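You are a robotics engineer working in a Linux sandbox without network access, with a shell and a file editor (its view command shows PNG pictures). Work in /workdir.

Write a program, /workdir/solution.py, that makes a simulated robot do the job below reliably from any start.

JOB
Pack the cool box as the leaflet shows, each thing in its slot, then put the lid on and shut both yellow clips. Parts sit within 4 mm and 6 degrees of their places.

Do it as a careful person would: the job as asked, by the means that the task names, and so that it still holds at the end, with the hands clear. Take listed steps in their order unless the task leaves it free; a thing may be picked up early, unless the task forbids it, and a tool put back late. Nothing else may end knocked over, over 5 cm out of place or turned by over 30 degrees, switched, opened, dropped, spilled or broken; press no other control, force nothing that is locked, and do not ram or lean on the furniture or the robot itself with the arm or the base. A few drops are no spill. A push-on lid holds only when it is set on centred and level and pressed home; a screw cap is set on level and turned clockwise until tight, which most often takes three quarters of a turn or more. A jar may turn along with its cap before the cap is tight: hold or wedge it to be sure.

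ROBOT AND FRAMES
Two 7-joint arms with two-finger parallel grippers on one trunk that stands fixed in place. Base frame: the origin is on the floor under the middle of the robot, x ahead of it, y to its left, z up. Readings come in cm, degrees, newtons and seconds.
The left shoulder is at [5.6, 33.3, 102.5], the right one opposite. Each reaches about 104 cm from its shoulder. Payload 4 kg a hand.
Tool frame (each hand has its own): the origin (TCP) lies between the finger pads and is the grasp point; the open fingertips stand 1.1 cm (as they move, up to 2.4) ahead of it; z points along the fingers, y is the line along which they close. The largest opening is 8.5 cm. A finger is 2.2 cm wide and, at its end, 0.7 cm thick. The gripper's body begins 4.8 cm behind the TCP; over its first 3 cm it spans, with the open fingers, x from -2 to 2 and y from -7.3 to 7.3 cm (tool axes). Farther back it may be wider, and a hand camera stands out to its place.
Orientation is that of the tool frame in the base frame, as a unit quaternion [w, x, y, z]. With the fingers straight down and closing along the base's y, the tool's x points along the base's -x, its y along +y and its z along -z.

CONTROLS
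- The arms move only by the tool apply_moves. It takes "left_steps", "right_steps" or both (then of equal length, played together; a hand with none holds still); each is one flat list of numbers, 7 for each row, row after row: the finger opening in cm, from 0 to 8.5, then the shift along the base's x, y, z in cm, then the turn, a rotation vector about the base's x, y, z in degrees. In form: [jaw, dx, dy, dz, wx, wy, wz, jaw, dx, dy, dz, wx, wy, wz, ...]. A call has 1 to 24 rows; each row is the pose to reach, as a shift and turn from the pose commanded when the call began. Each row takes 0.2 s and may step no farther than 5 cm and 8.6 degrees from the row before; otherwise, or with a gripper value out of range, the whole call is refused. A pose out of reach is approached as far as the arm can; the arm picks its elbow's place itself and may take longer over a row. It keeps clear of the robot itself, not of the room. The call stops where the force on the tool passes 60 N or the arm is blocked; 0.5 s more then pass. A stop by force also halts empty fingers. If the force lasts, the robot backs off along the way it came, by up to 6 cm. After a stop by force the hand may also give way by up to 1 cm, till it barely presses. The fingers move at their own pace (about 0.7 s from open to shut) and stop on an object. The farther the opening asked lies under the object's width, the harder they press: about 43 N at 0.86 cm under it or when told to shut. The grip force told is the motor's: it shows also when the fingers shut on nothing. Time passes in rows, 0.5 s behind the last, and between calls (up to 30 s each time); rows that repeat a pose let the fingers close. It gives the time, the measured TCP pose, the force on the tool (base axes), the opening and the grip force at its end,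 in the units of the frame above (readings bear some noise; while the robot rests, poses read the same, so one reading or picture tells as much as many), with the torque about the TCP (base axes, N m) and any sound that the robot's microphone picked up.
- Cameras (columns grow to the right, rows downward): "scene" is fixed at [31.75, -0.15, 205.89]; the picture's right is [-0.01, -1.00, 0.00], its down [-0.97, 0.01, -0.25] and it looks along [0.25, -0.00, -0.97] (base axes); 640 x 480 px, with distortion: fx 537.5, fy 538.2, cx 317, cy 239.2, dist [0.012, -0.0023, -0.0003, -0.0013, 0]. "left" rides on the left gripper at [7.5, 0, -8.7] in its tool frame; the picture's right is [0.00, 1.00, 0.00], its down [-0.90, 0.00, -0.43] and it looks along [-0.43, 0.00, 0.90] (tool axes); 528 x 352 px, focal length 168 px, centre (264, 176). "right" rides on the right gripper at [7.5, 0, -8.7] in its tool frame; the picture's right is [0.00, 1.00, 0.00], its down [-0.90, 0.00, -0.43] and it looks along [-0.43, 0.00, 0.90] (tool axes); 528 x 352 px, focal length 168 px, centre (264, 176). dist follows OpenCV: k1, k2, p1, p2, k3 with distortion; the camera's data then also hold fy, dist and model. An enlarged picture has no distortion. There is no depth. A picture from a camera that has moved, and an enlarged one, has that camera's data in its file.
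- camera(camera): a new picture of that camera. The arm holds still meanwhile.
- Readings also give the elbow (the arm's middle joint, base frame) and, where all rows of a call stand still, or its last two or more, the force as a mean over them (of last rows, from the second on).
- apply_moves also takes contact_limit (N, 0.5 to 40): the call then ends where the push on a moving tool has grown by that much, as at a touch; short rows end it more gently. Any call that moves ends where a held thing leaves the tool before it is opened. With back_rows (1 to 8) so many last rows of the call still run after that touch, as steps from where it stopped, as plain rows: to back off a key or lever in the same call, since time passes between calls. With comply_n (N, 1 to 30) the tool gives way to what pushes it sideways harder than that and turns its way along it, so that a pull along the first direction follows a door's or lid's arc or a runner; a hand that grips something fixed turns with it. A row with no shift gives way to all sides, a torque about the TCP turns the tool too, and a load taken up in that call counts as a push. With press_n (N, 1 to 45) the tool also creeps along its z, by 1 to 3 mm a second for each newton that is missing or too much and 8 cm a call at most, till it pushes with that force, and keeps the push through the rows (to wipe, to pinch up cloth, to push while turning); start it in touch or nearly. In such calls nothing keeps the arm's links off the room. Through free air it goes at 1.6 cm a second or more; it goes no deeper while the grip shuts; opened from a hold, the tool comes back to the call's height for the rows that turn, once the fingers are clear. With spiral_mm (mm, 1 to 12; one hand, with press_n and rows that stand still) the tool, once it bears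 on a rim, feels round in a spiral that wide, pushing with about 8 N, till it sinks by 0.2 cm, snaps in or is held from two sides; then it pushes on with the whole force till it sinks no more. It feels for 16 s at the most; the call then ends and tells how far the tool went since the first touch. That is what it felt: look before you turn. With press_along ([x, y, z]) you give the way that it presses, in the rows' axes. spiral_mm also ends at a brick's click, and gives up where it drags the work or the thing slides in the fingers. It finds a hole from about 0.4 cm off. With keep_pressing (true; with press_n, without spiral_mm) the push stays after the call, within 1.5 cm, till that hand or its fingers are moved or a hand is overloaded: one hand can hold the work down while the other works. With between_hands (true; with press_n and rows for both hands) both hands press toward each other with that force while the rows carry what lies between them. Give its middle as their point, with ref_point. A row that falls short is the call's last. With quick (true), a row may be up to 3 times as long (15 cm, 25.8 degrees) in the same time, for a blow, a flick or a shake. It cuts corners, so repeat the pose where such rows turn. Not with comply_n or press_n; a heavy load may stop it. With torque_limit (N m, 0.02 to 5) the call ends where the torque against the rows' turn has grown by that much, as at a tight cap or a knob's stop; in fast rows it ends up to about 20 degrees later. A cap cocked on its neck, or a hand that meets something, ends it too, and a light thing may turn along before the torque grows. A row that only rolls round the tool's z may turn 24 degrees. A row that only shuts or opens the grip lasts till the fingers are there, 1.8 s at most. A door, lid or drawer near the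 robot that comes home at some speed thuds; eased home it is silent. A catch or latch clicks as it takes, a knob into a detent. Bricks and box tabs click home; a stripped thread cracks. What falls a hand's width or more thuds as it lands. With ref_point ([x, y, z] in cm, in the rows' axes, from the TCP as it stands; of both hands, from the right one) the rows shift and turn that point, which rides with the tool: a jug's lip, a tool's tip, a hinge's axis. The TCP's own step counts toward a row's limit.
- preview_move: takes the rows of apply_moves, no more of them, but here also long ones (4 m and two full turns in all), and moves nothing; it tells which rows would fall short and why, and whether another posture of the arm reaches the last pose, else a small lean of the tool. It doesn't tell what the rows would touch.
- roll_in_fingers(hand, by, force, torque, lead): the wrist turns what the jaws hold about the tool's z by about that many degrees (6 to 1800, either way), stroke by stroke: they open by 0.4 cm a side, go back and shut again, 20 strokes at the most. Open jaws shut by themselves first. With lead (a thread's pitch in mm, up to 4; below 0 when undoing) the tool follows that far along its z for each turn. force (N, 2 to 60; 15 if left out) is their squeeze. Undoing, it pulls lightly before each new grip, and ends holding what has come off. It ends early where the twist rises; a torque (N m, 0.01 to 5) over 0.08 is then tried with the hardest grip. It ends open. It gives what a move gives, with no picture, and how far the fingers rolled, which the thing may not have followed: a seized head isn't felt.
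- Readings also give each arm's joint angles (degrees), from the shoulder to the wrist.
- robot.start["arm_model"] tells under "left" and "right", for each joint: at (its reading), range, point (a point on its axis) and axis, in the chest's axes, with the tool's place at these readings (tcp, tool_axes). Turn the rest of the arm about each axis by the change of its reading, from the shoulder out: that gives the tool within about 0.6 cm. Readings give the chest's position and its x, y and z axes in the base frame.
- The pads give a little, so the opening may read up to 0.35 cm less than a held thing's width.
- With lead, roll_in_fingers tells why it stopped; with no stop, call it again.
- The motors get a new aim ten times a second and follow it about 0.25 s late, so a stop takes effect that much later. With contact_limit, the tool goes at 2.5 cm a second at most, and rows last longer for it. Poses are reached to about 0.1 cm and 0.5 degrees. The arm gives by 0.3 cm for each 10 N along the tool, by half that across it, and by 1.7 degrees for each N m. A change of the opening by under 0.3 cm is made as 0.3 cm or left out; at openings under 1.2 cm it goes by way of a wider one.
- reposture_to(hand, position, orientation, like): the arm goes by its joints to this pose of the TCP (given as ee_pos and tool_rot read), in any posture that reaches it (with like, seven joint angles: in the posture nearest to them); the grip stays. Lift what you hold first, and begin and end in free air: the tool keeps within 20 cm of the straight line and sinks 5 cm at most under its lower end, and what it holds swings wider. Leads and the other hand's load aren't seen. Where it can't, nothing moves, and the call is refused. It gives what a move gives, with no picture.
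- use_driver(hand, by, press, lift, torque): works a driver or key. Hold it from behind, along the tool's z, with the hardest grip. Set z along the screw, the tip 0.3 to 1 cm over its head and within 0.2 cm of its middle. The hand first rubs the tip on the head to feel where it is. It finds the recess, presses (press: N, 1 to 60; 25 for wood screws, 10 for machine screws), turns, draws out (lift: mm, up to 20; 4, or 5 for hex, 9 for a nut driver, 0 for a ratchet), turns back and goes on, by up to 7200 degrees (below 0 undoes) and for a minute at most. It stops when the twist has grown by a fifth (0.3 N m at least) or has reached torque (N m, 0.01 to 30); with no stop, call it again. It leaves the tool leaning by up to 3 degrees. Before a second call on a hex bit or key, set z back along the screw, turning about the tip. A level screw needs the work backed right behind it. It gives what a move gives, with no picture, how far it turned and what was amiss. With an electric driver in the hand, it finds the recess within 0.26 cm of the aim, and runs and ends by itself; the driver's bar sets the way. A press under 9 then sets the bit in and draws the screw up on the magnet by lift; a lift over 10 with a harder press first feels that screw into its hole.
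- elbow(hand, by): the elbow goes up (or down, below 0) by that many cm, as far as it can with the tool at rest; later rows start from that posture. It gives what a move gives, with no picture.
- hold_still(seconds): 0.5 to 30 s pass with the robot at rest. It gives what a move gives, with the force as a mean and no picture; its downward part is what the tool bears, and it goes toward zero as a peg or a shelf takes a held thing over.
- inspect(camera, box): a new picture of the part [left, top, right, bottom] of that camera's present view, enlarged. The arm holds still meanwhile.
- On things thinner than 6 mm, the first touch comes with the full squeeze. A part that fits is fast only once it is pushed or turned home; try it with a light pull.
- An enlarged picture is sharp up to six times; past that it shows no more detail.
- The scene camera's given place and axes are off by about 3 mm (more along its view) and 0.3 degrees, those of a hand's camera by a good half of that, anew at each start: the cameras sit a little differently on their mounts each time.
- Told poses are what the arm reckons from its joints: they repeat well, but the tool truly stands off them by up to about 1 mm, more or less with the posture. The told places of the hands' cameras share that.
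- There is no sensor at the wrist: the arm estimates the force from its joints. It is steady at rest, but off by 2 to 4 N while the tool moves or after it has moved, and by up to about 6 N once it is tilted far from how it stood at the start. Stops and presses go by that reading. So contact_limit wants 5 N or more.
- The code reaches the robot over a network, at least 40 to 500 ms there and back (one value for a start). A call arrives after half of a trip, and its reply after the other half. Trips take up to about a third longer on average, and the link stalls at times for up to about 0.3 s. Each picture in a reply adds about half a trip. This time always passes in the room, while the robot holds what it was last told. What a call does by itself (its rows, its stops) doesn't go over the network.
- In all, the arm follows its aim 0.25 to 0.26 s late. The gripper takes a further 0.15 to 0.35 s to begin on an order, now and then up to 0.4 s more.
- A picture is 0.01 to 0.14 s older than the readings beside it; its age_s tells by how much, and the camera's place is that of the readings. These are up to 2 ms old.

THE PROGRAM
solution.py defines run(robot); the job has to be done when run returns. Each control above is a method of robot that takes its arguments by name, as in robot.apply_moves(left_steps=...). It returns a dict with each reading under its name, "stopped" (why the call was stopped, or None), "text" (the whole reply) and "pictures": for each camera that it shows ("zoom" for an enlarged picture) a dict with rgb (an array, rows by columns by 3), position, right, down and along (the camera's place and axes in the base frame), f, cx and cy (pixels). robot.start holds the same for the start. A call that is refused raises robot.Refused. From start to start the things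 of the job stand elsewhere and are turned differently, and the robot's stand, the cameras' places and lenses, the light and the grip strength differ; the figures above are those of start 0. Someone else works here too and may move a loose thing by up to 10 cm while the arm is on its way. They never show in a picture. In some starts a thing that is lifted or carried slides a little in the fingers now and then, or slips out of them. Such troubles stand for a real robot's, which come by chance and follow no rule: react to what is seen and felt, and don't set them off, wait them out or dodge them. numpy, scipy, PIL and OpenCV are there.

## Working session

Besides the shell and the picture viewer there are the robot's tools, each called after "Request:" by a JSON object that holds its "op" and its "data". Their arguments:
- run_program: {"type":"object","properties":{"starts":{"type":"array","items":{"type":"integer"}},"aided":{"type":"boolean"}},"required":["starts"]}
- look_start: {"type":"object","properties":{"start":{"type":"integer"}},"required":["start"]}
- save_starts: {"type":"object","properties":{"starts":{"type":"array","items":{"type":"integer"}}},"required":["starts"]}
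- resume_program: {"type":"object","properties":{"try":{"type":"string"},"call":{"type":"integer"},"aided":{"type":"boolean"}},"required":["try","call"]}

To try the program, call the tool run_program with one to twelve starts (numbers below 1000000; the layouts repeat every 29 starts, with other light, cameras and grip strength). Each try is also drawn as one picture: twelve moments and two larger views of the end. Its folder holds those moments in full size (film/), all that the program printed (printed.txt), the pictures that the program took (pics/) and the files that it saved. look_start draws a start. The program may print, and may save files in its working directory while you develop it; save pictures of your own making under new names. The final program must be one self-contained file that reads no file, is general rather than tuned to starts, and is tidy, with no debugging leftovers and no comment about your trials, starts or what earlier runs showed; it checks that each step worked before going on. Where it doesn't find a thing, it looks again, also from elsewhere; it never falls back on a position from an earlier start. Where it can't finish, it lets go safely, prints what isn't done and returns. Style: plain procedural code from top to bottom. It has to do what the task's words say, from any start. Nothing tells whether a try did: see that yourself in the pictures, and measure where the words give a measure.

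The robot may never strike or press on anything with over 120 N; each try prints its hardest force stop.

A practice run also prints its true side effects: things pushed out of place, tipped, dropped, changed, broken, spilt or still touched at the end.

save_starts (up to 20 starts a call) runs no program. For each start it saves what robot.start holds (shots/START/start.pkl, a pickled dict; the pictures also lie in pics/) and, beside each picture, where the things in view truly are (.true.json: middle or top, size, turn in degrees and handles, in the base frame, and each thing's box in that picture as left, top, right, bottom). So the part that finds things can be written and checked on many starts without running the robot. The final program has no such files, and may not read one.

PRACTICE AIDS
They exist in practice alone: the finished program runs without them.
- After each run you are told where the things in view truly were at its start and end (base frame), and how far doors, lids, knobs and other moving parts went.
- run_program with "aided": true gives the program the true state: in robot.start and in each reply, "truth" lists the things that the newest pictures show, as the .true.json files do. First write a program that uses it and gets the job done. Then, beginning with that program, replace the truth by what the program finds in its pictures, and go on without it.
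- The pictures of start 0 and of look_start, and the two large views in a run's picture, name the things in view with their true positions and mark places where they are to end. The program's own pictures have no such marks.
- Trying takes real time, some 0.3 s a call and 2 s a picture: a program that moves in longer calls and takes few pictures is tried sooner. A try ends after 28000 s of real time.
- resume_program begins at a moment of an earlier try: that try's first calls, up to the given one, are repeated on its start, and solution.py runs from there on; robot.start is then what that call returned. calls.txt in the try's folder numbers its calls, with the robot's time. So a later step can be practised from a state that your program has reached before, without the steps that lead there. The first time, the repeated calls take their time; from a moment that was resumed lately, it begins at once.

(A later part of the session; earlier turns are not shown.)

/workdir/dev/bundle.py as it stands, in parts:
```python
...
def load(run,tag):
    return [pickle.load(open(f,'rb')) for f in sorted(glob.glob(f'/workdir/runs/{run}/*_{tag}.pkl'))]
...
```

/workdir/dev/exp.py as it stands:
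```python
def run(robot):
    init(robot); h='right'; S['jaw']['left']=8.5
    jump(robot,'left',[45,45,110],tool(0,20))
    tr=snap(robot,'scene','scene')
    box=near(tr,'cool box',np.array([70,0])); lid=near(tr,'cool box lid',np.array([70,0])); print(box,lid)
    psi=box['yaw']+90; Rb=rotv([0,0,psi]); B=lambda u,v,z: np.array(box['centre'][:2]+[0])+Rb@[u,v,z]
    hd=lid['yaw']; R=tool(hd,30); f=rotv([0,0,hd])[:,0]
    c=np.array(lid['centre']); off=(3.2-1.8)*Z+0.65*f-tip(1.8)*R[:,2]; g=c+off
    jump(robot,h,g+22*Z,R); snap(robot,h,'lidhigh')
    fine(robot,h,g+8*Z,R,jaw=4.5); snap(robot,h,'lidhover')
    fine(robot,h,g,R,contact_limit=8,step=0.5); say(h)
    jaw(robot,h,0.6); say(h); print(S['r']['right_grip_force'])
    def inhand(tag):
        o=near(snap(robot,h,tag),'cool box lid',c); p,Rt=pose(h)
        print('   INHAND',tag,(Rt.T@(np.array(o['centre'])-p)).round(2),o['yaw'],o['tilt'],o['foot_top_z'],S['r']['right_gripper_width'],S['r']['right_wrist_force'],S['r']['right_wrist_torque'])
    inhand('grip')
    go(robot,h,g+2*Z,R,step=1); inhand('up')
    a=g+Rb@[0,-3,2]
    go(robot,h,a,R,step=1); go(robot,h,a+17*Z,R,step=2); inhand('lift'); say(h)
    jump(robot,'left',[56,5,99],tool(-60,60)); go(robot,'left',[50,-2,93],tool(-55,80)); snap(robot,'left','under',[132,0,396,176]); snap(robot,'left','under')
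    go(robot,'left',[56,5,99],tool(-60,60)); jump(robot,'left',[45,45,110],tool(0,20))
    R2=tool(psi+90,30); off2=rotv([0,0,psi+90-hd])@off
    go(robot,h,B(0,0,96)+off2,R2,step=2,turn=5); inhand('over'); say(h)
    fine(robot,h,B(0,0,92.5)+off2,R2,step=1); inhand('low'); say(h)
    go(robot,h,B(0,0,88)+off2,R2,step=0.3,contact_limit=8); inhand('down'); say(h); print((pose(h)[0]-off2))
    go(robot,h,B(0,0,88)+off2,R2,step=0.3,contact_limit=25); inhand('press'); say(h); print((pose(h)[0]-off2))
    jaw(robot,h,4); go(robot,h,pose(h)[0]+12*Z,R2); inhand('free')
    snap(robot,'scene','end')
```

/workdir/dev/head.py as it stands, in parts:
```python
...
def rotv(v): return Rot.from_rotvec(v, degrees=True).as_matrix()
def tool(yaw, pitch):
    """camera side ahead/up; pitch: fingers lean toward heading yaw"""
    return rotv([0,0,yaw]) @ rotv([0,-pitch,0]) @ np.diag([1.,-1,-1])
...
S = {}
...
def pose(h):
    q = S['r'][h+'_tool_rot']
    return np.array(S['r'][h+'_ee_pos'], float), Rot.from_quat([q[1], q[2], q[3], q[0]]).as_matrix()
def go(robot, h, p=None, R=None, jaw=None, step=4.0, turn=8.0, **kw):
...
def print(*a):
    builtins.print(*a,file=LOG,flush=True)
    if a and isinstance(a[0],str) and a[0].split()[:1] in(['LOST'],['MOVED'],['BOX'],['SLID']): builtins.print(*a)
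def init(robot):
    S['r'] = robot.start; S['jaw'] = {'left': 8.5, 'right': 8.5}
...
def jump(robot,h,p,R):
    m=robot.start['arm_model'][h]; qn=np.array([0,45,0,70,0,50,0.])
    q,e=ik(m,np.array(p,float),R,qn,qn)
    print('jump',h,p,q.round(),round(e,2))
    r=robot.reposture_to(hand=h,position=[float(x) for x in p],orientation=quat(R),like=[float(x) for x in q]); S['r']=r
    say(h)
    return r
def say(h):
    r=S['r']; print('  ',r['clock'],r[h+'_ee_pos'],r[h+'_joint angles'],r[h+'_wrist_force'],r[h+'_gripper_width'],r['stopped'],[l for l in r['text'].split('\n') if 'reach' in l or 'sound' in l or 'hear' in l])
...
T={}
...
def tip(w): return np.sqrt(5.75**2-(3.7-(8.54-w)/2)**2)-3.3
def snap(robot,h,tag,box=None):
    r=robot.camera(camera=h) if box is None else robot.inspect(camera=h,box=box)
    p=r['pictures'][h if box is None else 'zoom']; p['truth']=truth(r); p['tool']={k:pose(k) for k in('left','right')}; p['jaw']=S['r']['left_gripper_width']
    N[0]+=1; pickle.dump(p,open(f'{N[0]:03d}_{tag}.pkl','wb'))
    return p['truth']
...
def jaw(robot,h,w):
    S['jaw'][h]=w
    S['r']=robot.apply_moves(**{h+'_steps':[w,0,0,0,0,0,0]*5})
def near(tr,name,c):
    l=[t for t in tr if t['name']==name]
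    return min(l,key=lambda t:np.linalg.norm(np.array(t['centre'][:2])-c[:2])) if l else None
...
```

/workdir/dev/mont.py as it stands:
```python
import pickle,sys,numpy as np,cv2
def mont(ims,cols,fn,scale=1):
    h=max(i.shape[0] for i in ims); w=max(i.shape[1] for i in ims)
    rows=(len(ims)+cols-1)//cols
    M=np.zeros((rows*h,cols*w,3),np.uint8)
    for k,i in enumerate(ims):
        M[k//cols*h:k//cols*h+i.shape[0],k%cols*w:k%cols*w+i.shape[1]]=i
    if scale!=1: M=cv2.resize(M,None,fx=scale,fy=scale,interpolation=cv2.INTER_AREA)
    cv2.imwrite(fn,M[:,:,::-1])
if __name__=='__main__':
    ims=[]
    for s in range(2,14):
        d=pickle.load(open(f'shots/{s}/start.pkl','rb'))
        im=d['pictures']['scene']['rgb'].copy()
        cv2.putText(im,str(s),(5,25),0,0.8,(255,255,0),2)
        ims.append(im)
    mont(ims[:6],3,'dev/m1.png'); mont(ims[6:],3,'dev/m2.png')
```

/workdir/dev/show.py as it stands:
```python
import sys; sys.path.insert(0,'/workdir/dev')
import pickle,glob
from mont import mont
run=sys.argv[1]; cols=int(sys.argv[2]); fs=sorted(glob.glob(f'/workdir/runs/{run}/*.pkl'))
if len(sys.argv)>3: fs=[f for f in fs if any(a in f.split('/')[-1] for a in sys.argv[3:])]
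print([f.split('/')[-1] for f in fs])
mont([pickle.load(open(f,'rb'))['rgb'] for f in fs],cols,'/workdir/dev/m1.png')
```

View /workdir/dev/m1.png

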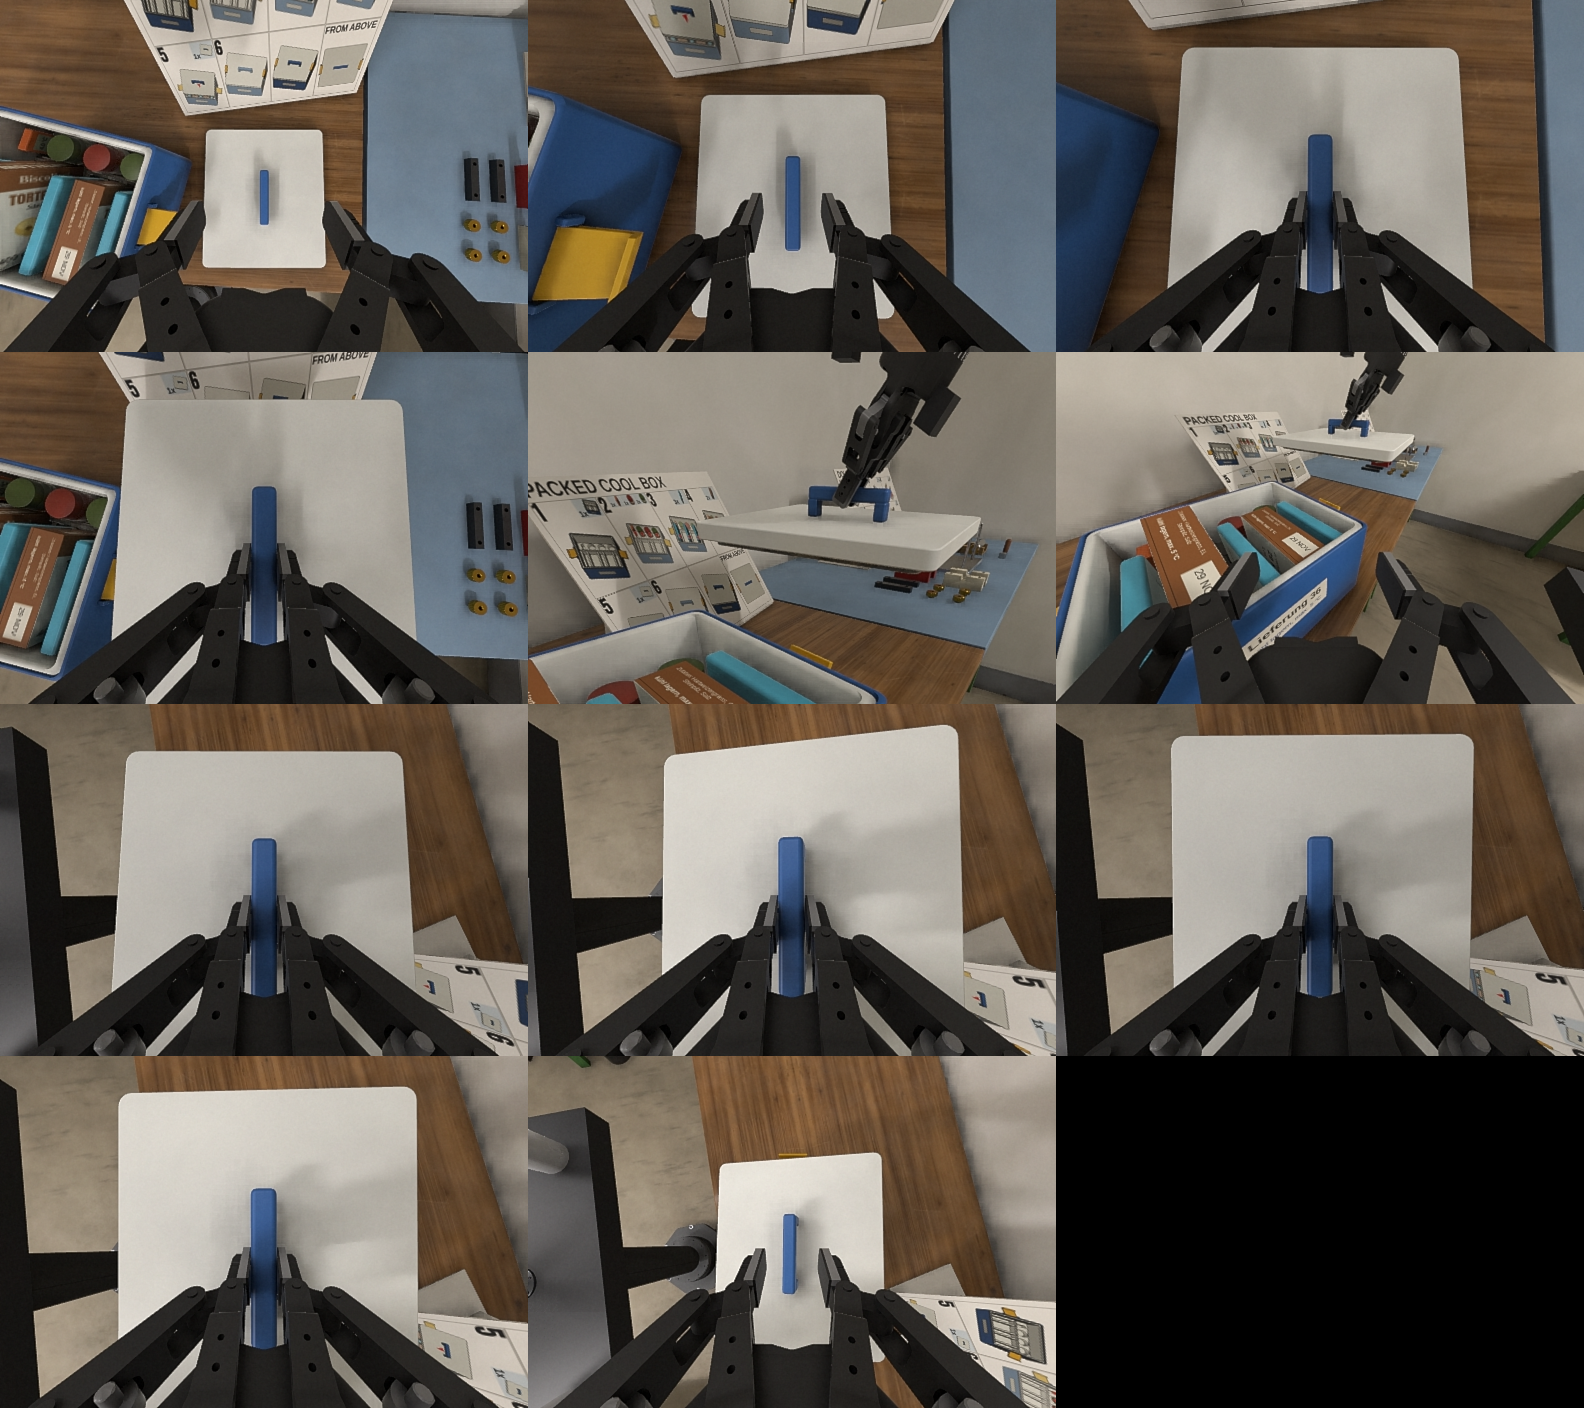

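```bash
cd /workdir; python3 - <<'E'
import pickle
for f in ['runs/011_start8/077_end.pkl','runs/014_start8/001_scene.pkl']:
    print([(t['centre'],t['foot_top_z']) for t in pickle.load(open(f,'rb'))['truth'] if 'tort' in t['name']])
E
sed -i "s/    jump(robot,'left',\[56,5,99\].*/    jump(robot,'left',[56,5,99],tool(-60,60)); go(robot,'left',[50,-8,94],tool(-55,95)); snap(robot,'left','under',[176,20,352,137]); snap(robot,'left','under')/; s/a+17\*Z/a+24*Z/; s/    init(robot); h='right'; S\['jaw'\]\['left'\]=8.5/    init(robot); h='right'; jump(robot,'right',[40,-45,112],tool(0,20))/" dev/exp.py; cat dev/head.py dev/exp.py > solution.py
```

```text
[([62.7, -9.6, 81.3], [75.8, 86.8]), ([64.7, 1.3, 81.3], [75.8, 86.8])]
[([62.7, -9.5, 81.3], [75.8, 86.8]), ([65.4, 1.2, 84.4], [77.4, 91.3])]
```

Request:
{"op": "run_program", "data": {"starts": [8], "aided": true}}

```text
start 8: the program ran to its end; ended at 65 s after 39 calls; force stops 0; side effects: none; picture: runs/015_start8/film.png
truly, at the start (base frame, cm): cool box middle [67.0, -4.7, 81.0], turned -101.0 degrees; ice pack middle [75.2, 20.6, 79.5], turned -105.0 degrees; ice pack middle [77.1, 48.8, 79.5], turned -122.0 degrees; ice pack middle [63.1, 25.1, 79.5], turned -2.0 degrees; tortelloni pack middle [74.5, 28.6, 79.5], turned -92.0 degrees; tortelloni pack middle [86.7, 37.2, 79.5], turned -80.0 degrees; basil pesto jar middle [54.5, 21.3, 78.0], turned -92.0 degrees; tomato pesto jar middle [56.9, 29.5, 78.0], turned -106.0 degrees; basil pesto jar middle [57.4, 41.7, 78.0], turned -92.0 degrees; temperature logger middle [75.3, 38.3, 78.4], turned -158.0 degrees; cool box lid middle [69.5, -39.3, 77.2], turned 3.0 degrees; cool box right clip middle [63.5, -22.5, 84.6],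 turned to 115.0 degrees (shut 0.0, open 115.0); cool box left clip middle [70.4, 13.1, 84.6], turned to 115.0 degrees (shut 0.0, open 115.0)
truly, at the end (base frame, cm): cool box middle [67.0, -4.7, 81.0], turned -101.0 degrees; ice pack middle [75.2, 20.6, 79.5], turned -105.0 degrees; ice pack middle [77.1, 48.8, 79.5], turned -122.0 degrees; ice pack middle [63.1, 25.1, 79.5], turned -2.0 degrees; tortelloni pack middle [74.5, 28.6, 79.5], turned -92.0 degrees; tortelloni pack middle [86.7, 37.2, 79.5], turned -80.0 degrees; basil pesto jar middle [54.5, 21.3, 78.0], turned -92.0 degrees; tomato pesto jar middle [56.9, 29.5, 78.0], turned -106.0 degrees; basil pesto jar middle [57.4, 41.7, 78.0], turned -92.0 degrees; temperature logger middle [75.3, 38.3, 78.4], turned -158.0 degrees; cool box lid middle [67.0, -4.6, 90.4], turned 79.0 degrees; cool box right clip middle [63.5, -22.5, 84.6], turned to 115.0 degrees (shut 0.0, open 115.0); cool box left clip middle [70.4, 13.1, 84.6], turned to 115.0 degrees (shut 0.0, open 115.0)
truly, parts that move: cool box right clip turns from 0 (shut) to 115 (open) degrees: 115 at the start, 115 to 115 on the way, 115 at the end; cool box left clip turns from 0 (shut) to 115 (open) degrees: 115 at the start, 115 to 115 on the way, 115 at the end
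```

```bash
cd /workdir; cat runs/015_start8/log.txt | cut -c1-260 | tail -22; python3 dev/show.py 015_start8 3 under low down press free
```

```text
40.9
   INHAND grip [-1.21 -0.08  3.33] 3.0 0 [74.0, 80.4] 1.79 [1.7, 0.5, 1.8] [0.3, 0.34, -0.03]
   INHAND up [-1.21 -0.15  3.31] 3.0 1 [75.8, 82.6] 1.79 [0.0, -0.1, -3.7] [0.09, -0.15, 0.08]
   INHAND lift [-1.16 -0.08  3.33] 3.0 0 [100.0, 106.5] 1.79 [0.6, -0.5, -4.0] [0.19, -0.26, 0.01]
   33.6 [68.26, -42.29, 106.77] [-17.6, 24.8, -8.6, 78.6, -3.9, 48.0, 15.6] [0.6, -0.5, -4.0] 1.79 None []
jump left [56, 5, 99] [-36.  48. -68. 117.  29.  -3.  25.] 0.0
   38.0 [55.99, 5.0, 99.06] [-36.0, 47.6, -68.7, 116.9, 20.4, -3.3, 33.8] [-3.5, 0.0, -2.1] 8.52 None []
jump left [45, 45, 110] [-12.  -0.  11. 101.  -9.  62.  26.] 0.0
   47.4 [44.96, 45.0, 110.03] [-20.2, -0.2, 3.2, 100.1, -9.1, 62.1, 26.6] [-1.4, -1.2, -2.3] 8.52 None []
   INHAND over [-1.12 -0.09  3.39] 79.0 1 [92.6, 99.4] 1.79 [1.1, -0.5, -3.6] [0.02, 0.12, -0.04]
   51.8 [66.94, -5.25, 99.49] [-2.6, 46.9, -33.9, 59.6, -2.2, 62.6, 61.0] [1.1, -0.5, -3.6] 1.79 None []
   INHAND low [-1.17 -0.08  3.37] 79.0 1 [89.1, 95.9] 1.79 [0.6, -0.8, -3.3] [-0.02, 0.16, 0.07]
   55.1 [66.84, -5.19, 96.0] [-3.0, 48.6, -33.8, 63.2, -1.9, 58.1, 62.5] [0.6, -0.8, -3.3] 1.79 None []
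STOP stopped in row 10 (right hand): the force on the tool changed by as much as was asked; the commanded pose now lies on the row's line, as far along as the tool got
   INHAND down [-1.16 -0.13  3.35] 79.0 1 [87.2, 94.0] 1.79 [0.4, -0.4, -2.0] [-0.19, 0.01, -0.1]
   57.9 [66.99, -5.29, 94.08] [-3.1, 49.6, -33.4, 64.8, -1.6, 55.6, 62.8] [0.4, -0.4, -2.0] 1.79 stopped in row 10 (right hand): the force on the tool changed by as much as was asked; the commanded pose now lies on the row's line, as far along as the tool got 
[67.09881099 -4.73021599 90.56644541]
STOP stopped in row 9 (right hand): the force on the tool changed by as much as was asked; the commanded pose now lies on the row's line, as far along as the tool got
   INHAND press [-1.17 -0.05  3.32] 79.0 0 [87.2, 93.6] 1.79 [-0.5, -1.1, -0.8] [0.21, -0.03, -0.12]
   60.5 [66.91, -5.26, 93.86] [-3.2, 49.8, -33.7, 65.2, -1.7, 55.1, 63.1] [-0.5, -1.1, -0.8] 1.79 stopped in row 9 (right hand): the force on the tool changed by as much as was asked; the commanded pose now lies on the row's line, as far along as the tool got 
[67.01881099 -4.70021599 90.34644541]
   INHAND free [-7.16 -0.03 13.67] 79.0 0 [87.2, 93.6] 4.04 [1.5, 0.3, -0.2] [0.04, 0.2, 0.04]
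['007_under.pkl', '008_under.pkl', '010_low.pkl', '011_down.pkl', '012_press.pkl', '013_free.pkl']
```

View /workdir/dev/m1.png

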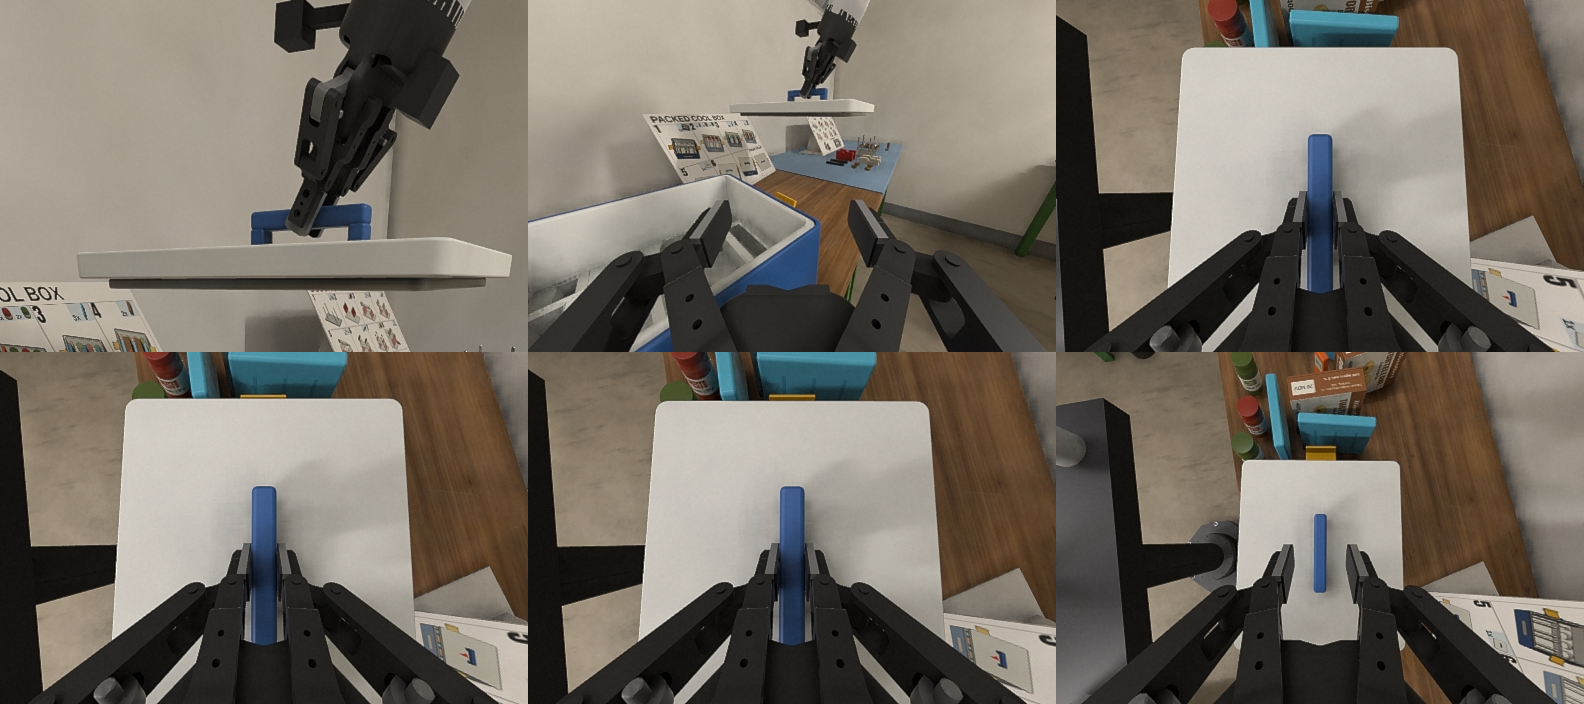

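```bash
cd /workdir; cat > dev/exp.py <<'E'
def run(robot):
    init(robot)
    tr=snap(robot,'scene','scene')
    box=near(tr,'cool box',np.array([70,0]))
    psi=box['yaw']+90; Rb=rotv([0,0,psi]); B=lambda u,v,z: np.array(box['centre'][:2]+[0])+Rb@[u,v,z]
    h='right'; s=-1
    R=tool(psi-s*70,60); corner=R@[1.1,0,tip(0)]
    jump(robot,h,B(0,s*24,100)-corner,R); jaw(robot,h,0)
    go(robot,h,B(0,s*24,80.5)-corner); go(robot,h,B(0,s*18.6,80.5)-corner,R,contact_limit=8,step=1); say(h); snap(robot,h,'c')
    for th in [130,110,90,70,50,35,25,18,12,8,4,0,-4,-8]:
        a=np.radians(th); r=4.1
        go(robot,h,B(0,s*(15.6+r*np.sin(a)+.3*np.cos(a)),85.6+r*np.cos(a)-.3*np.sin(a))-corner,R,step=0.5)
        t=snap(robot,h,'c'); c=near(t,'cool box right clip',np.array([70,0])); b=near(t,'cool box',np.array([70,0]))
        print(th,c and c['now'],b['centre'],(Rb.T@(pose(h)[0]+corner-B(0,0,0))).round(2),(Rb.T@S['r'][h+'_wrist_force']).round(1),[l for l in S['r']['text'].split('\n') if 'ound' in l or 'lick' in l],S['r'].keys() if th==0 else '')
    go(robot,h,B(0,s*24,95)-corner,R); t=snap(robot,h,'c'); print(near(t,'cool box right clip',np.array([70,0])))
E
cat dev/head.py dev/exp.py > solution.py
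```

```text
(no output)
```

Request:
{"op": "resume_program", "data": {"try": "015_start8", "call": 39, "aided": true}}

```text
start 8: the program ran to its end; ended at 95 s after 36 calls; force stops 0; side effects: none; picture: runs/016_start8/film.png
truly, at the start (base frame, cm): cool box middle [67.0, -4.7, 81.0], turned -101.0 degrees; ice pack middle [75.2, 20.6, 79.5], turned -105.0 degrees; ice pack middle [77.1, 48.8, 79.5], turned -122.0 degrees; ice pack middle [63.1, 25.1, 79.5], turned -2.0 degrees; tortelloni pack middle [74.5, 28.6, 79.5], turned -92.0 degrees; tortelloni pack middle [86.7, 37.2, 79.5], turned -80.0 degrees; basil pesto jar middle [54.5, 21.3, 78.0], turned -92.0 degrees; tomato pesto jar middle [56.9, 29.5, 78.0], turned -106.0 degrees; basil pesto jar middle [57.4, 41.7, 78.0], turned -92.0 degrees; temperature logger middle [75.3, 38.3, 78.4], turned -158.0 degrees; cool box lid middle [69.5, -39.3, 77.2], turned 3.0 degrees; cool box right clip middle [63.5, -22.5, 84.6], turned to 115.0 degrees (shut 0.0, open 115.0); cool box left clip middle [70.4, 13.1, 84.6], turned to 115.0 degrees (shut 0.0, open 115.0)
truly, at the end (base frame, cm): cool box middle [67.1, -4.4, 81.0], turned -101.0 degrees; ice pack middle [75.2, 20.6, 79.5], turned -105.0 degrees; ice pack middle [77.1, 48.8, 79.5], turned -122.0 degrees; ice pack middle [63.1, 25.1, 79.5], turned -2.0 degrees; tortelloni pack middle [74.5, 28.6, 79.5], turned -92.0 degrees; tortelloni pack middle [86.7, 37.2, 79.5], turned -80.0 degrees; basil pesto jar middle [54.5, 21.3, 78.0], turned -92.0 degrees; tomato pesto jar middle [56.9, 29.5, 78.0], turned -106.0 degrees; basil pesto jar middle [57.4, 41.7, 78.0], turned -92.0 degrees; temperature logger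 middle [75.3, 38.3, 78.4], turned -158.0 degrees; cool box lid middle [67.1, -4.4, 90.4], turned 79.0 degrees; cool box right clip middle [64.1, -19.6, 88.3], turned to -0.0 degrees (shut 0.0, open 115.0); leaflet middle [101.2, -37.9, 87.3], turned -79.0 degrees
truly, parts that move: cool box right clip turns from 0 (shut) to 115 (open) degrees: 115 at the start, -0 to 115 on the way, -0 at the end; cool box left clip turns from 0 (shut) to 115 (open) degrees: 115 at the start, 115 to 115 on the way, 115 at the end
```

```bash
cd /workdir; cat runs/016_start8/log.txt | cut -c1-600 | tail -22; python3 dev/show.py 016_start8 3 002 004 006 008 010 012 014 016 017
```

```text
jump right [ 61.05715743 -30.52817545 100.25821109] [-67.  63. -80.  98.  10.  35.  66.] 0.0
   68.5 [61.01, -30.52, 100.21] [-66.6, 63.3, -80.2, 98.7, 9.8, 34.3, 66.8] [0.7, 1.2, -0.9] 4.04 None []
   75.2 [62.05, -25.3, 80.86] [-56.8, 80.9, -65.4, 104.0, 19.2, 13.6, 74.2] [-0.3, 0.4, 1.0] 0.0 None []
130 104.8 [67.0, -4.7, 81.0] [ 3.000e-02 -1.853e+01  8.273e+01] [-0.2 -1.3  0.9] [] 
110 95.5 [67.0, -4.7, 81.0] [ 7.000e-02 -1.937e+01  8.394e+01] [-0.2  1.1  0.5] [] 
90 81.8 [67.0, -4.7, 81.0] [ -0.09 -19.69  85.28] [0.  0.5 0.6] [] 
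70 66.2 [67.0, -4.7, 81.0] [ 7.000e-02 -1.955e+01  8.671e+01] [-0.5 -0.5  0.4] [] 
50 48.2 [67.0, -4.7, 81.0] [ 1.000e-02 -1.893e+01  8.798e+01] [ 0.4 -0.3 -0.3] [] 
35 32.7 [67.0, -4.7, 81.0] [ -0.09 -18.21  88.84] [-0.4  0.3  1.6] [] 
25 22.4 [67.0, -4.7, 81.0] [ 5.000e-02 -1.757e+01  8.918e+01] [-1.1 -0.9  0.5] [] 
18 16.2 [67.0, -4.7, 81.0] [-7.000e-02 -1.716e+01  8.936e+01] [-0.8  0.6  1.1] [] 
12 8.9 [67.0, -4.7, 81.0] [ 4.000e-02 -1.667e+01  8.959e+01] [ 0.6 -0.6  1.2] [] 
8 7.4 [67.0, -4.7, 81.0] [ 4.000e-02 -1.657e+01  8.957e+01] [-0.3  0.8  0.9] [] 
4 -0.0 [67.0, -4.7, 81.0] [ -0.09 -16.15  89.71] [-0.1 -0.4  0.6] ['heard: click'] 
0 -0.0 [67.0, -4.7, 81.0] [ 7.000e-02 -1.600e+01  8.969e+01] [ 0.5 -2.7  1.5] [] dict_keys(['stopped', 'text', 'clock', 'left_ee_pos', 'left_tool_rot', 'left_wrist_force', 'left_wrist_torque', 'left_gripper_width', 'left_grip_force', 'left_joint angles', 'left_elbow', 'right_ee_pos', 'right_tool_rot', 'right_wrist_force', 'right_wrist_torque', 'right_gripper_width', 'right_grip_force', 'right_joint angles', 'right_elbow', "right joints allow a turn about the tool's z of", 'chest position', 'chest axes', 'truth', 'pictures'])
-4 -0.0 [67.0, -4.7, 81.0] [ 8.000e-02 -1.595e+01  8.969e+01] [-0.7 -7.4  0.8] [] 
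-8 -0.0 [67.1, -4.4, 81.0] [  0.16 -15.68  89.67] [ -2.  -12.6   0.9] [] 
{'name': 'cool box right clip', 'centre': [64.1, -19.6, 88.3], 'handles': [[64.1, -19.8, 90.0]], 'moves': 'turns', 'axis': [0.98, -0.19, 0.0], 'pivot': [64.1, -19.8, 85.6], 'now': -0.0, 'shut_open': [0.0, 115.0]}
['002_c.pkl', '004_c.pkl', '006_c.pkl', '008_c.pkl', '010_c.pkl', '012_c.pkl', '014_c.pkl', '016_c.pkl', '017_c.pkl']
```

View /workdir/dev/m1.png

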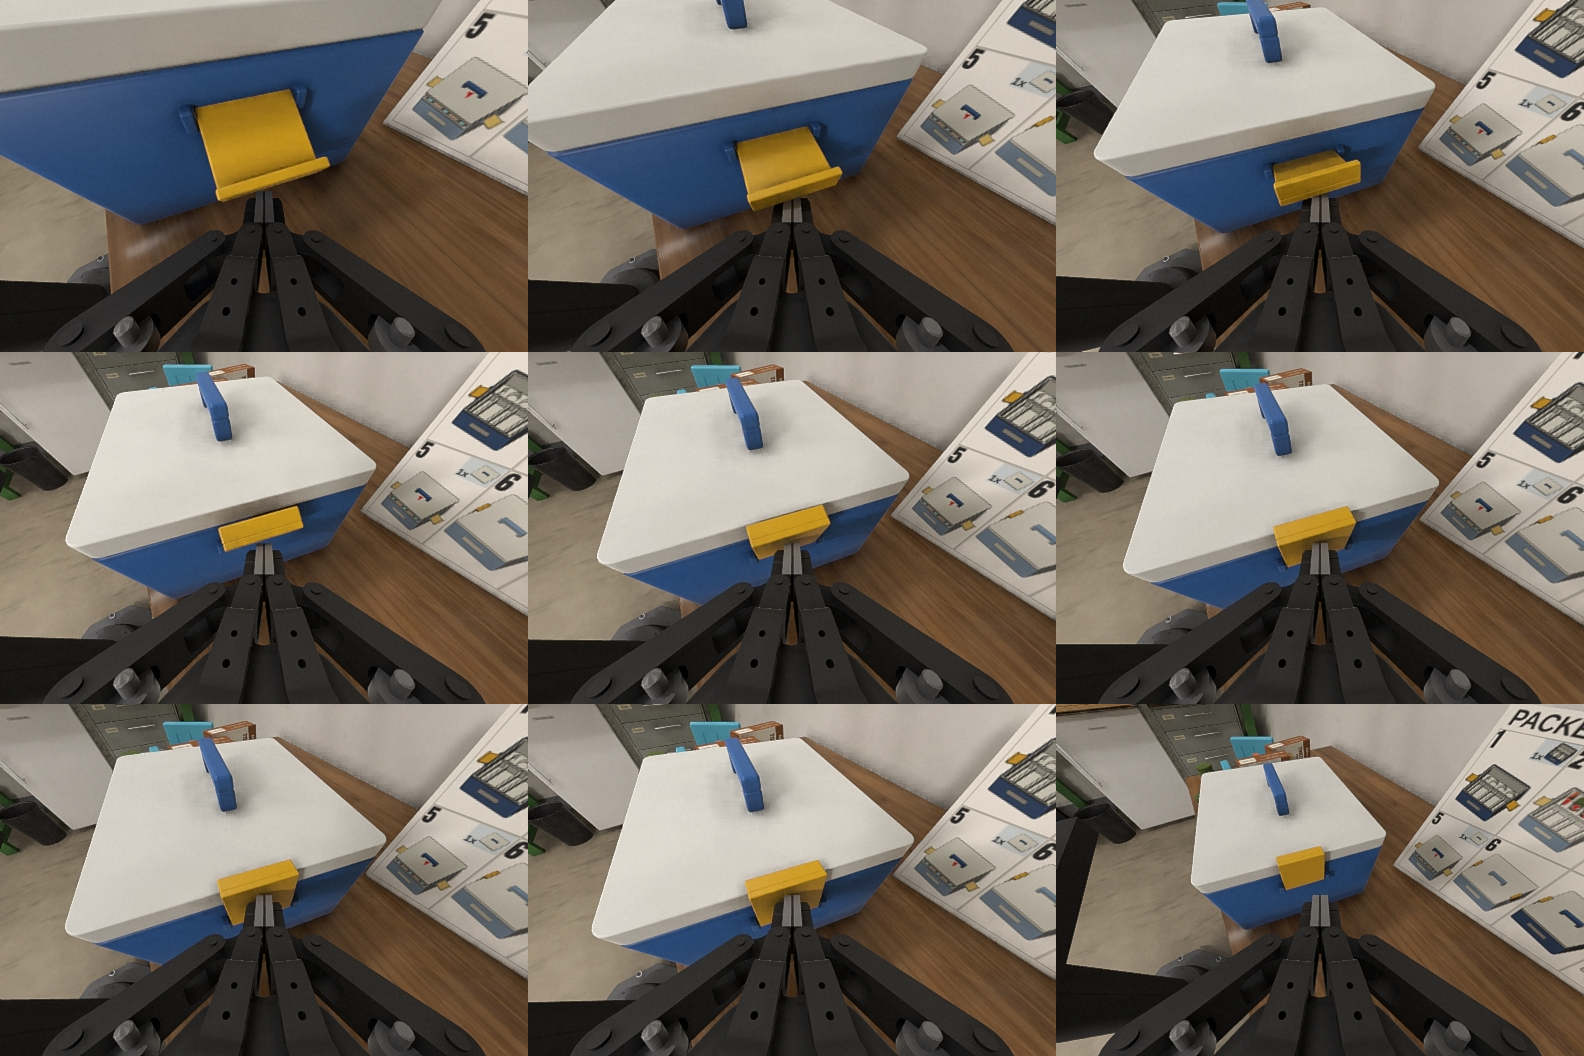

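```bash
cd /workdir; cat dev/grip.py | head -50; python3 - <<'E'
import pickle,json,glob,numpy as np
d=pickle.load(open('shots/0/start.pkl','rb')); m=d['arm_model']['left']; print(m['range']); print(m['point'],m['tcp'])
for s in range(15):
    T={}
    for f in glob.glob(f'shots/{s}/pics/*.true.json'):
        for t in json.load(open(f))['things']: T[(t['name'],tuple(t['centre']))]=t
    print(s,' '.join(f"{k[0][:3]}{t['centre'][0]:.0f},{t['centre'][1]:.0f},{(t.get('yaw',0)+180)%180-90:.0f}" for k,t in sorted(T.items()) if 'clip' not in k[0] and t['centre'][1]>-50 and any(a in k[0] for a in('cool','ice','tort','jar','logg'))))
E
```

```text
import sys; sys.path.insert(0,'/workdir/dev')
from geo import *
def rt(p,a,ar,zr,s):
    t,R=p['tool']
    A,Z=np.meshgrid(np.arange(ar[0],ar[1],1/s),np.arange(zr[1],zr[0],-1/s))
    P=t+A[...,None]*R[:,a]+Z[...,None]*R[:,2]
    m=proj(p,P).astype(np.float32); im=cv2.remap(p['rgb'],m[...,0],m[...,1],cv2.INTER_CUBIC)
    im=(255*(im/255)**0.6).astype(np.uint8)
    st=1 if s>25 else 2
    for k in range(ar[0],ar[1],st):
        x=int((k-ar[0])*s); cv2.putText(im,str(k),(x-5,12),0,0.4,(255,255,0),1)
        for j in range(zr[1],zr[0],-st):
            y=int((zr[1]-j)*s); cv2.circle(im,(x,y),1,(255,0,0),-1); cv2.putText(im,str(j),(0,y+4),0,0.4,(255,255,0),1)
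    return im
r=sys.argv[1]
mont([rt(L(r,n),a,(-9,9),(-10,4),44) for n,a in [('g8.5',1),('g5.2',1),('g2.2',1),('s1',0)]],2,'dev/m1.png')
mont([rt(L(r,n),a,(-14,14),(-36,4),20) for n,a in [('gw',1),('s2',0),('t2',1)]],3,'dev/m2.png')
[[-175.0, 175.0], [-126.0, 126.0], [-175.0, 175.0], [2.0, 145.0], [-175.0, 175.0], [-117.0, 117.0], [-175.0, 175.0]]
[[6.0, 33.0, -12.84], [5.56, 33.31, 0.0], [5.98, 35.03, 20.97], [7.45, 36.01, 41.95], [20.08, 52.53, 40.32], [26.24, 61.1, 39.5], [26.24, 61.07, 22.75]] [26.23, 61.05, 8.55]
0 bas54,41,27 bas57,20,6 coo70,-5,-10 coo70,-42,-90 ice64,29,85 ice68,48,3 ice84,21,-16 tem60,42,-75 tom56,30,-19 tor75,29,-2 tor78,37,-3
1 bas55,19,-15 bas55,40,-10 coo67,-4,-9 coo68,-40,85 ice63,25,87 ice74,20,-8 ice78,48,13 tem62,46,-89 tom53,30,-8 tor75,38,1 tor78,28,6
2 bas53,22,-2 bas55,38,-6 coo65,-1,4 coo67,-34,86 ice62,30,-90 ice72,48,-2 ice80,23,-3 tem60,43,76 tom54,29,8 tor75,38,5 tor82,29,3
3 bas53,21,5 bas57,42,-4 coo68,-3,15 coo68,-41,-77 ice62,29,-83 ice75,21,0 ice77,48,-34 tem63,42,87 tom54,30,7 tor75,36,9 tor82,27,1
4 bas55,40,0 bas56,16,-11 coo68,-5,0 coo68,-38,-81 ice63,26,-83 ice77,47,-16 ice79,20,5 tem60,42,83 tom53,25,5 tor76,38,3 tor77,30,-2
5 bas53,20,-12 bas56,36,-4 coo70,-4,-3 coo70,-41,81 ice63,29,-89 ice66,48,1 ice84,23,-4 tem69,38,89 tom55,29,-4 tor75,30,-1 tor81,37,0
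6 bas53,22,-2 bas55,42,17 coo69,-3,18 coo72,-44,80 ice62,28,-85 ice75,21,-5 ice80,45,2 tem65,45,-70 tom55,30,-4 tor74,29,-3 tor76,38,7
7 bas55,41,14 bas56,20,10 coo67,-4,-12 coo68,-40,-78 ice63,27,89 ice78,45,6 ice81,19,5 tem62,39,89 tom54,30,7 tor76,38,2 tor79,29,9
8 bas54,21,-2 bas57,42,-2 coo67,-5,-11 coo70,-39,-87 ice63,25,88 ice75,21,-15 ice77,49,-32 tem75,38,-68 tom57,30,-16 tor74,29,-2 tor87,37,10
9 bas54,41,-23 bas58,20,12 coo66,-4,5 coo71,-42,-74 ice65,26,-82 ice74,46,-11 ice78,21,-8 tem60,44,-90 tom53,30,1 tor77,29,1 tor78,38,1
10 bas55,20,4 bas57,42,-9 coo71,-4,-12 coo68,-43,-87 ice62,28,-89 ice67,49,-2 ice83,20,-7 tem64,43,-86 tom56,30,-3 tor74,29,6 tor76,37,3
11 bas56,38,-12 bas56,20,33 coo66,-4,-7 coo66,-39,-88 ice65,26,80 ice75,48,-21 ice80,18,-9 tem64,38,-89 tom55,30,5 tor79,29,-6 tor80,37,3
12 bas55,21,8 bas55,41,5 coo71,-1,-2 coo71,-42,-75 ice62,29,-90 ice76,21,-1 ice76,45,4 tem64,45,89 tom54,30,18 tor74,38,4 tor77,28,-1
13 bas57,19,2 bas58,42,3 coo66,-3,-6 coo72,-40,88 ice63,29,-86 ice66,48,3 ice79,22,-1 tem57,36,-71 tom54,29,-3 tor74,38,-4 tor78,30,1
14 bas53,39,6 bas54,21,9 coo67,-3,11 coo68,-40,81 ice63,29,-89 ice79,46,-21 ice79,22,-1 tem64,46,-86 tom56,29,5 tor76,37,0 tor79,29,8
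```

```bash
cd /workdir; python3 - <<'E'
import sys; sys.path.insert(0,'dev')
from geo import *
import glob
ims=[]
for s in range(15):
    d=pickle.load(open(f'shots/{s}/start.pkl','rb'))
    ims.append(cv2.resize(d['pictures']['left']['rgb'],None,fx=.6,fy=.6,interpolation=cv2.INTER_AREA))
for r in ['009_start0']+[f'011_start{k}' for k in (1,2,3,5,6)]+['010_start4','010_start12']:
    fs=sorted(glob.glob(f'runs/{r}/*_survey.pkl'))+sorted(glob.glob(f'runs/{r}/*_full.pkl'))
    if fs: ims.append(cv2.resize(pickle.load(open(fs[0],'rb'))['rgb'],None,fx=.6,fy=.6,interpolation=cv2.INTER_AREA))
mont(ims,5,'dev/m1.png')
E
```

```text
(no output)
```

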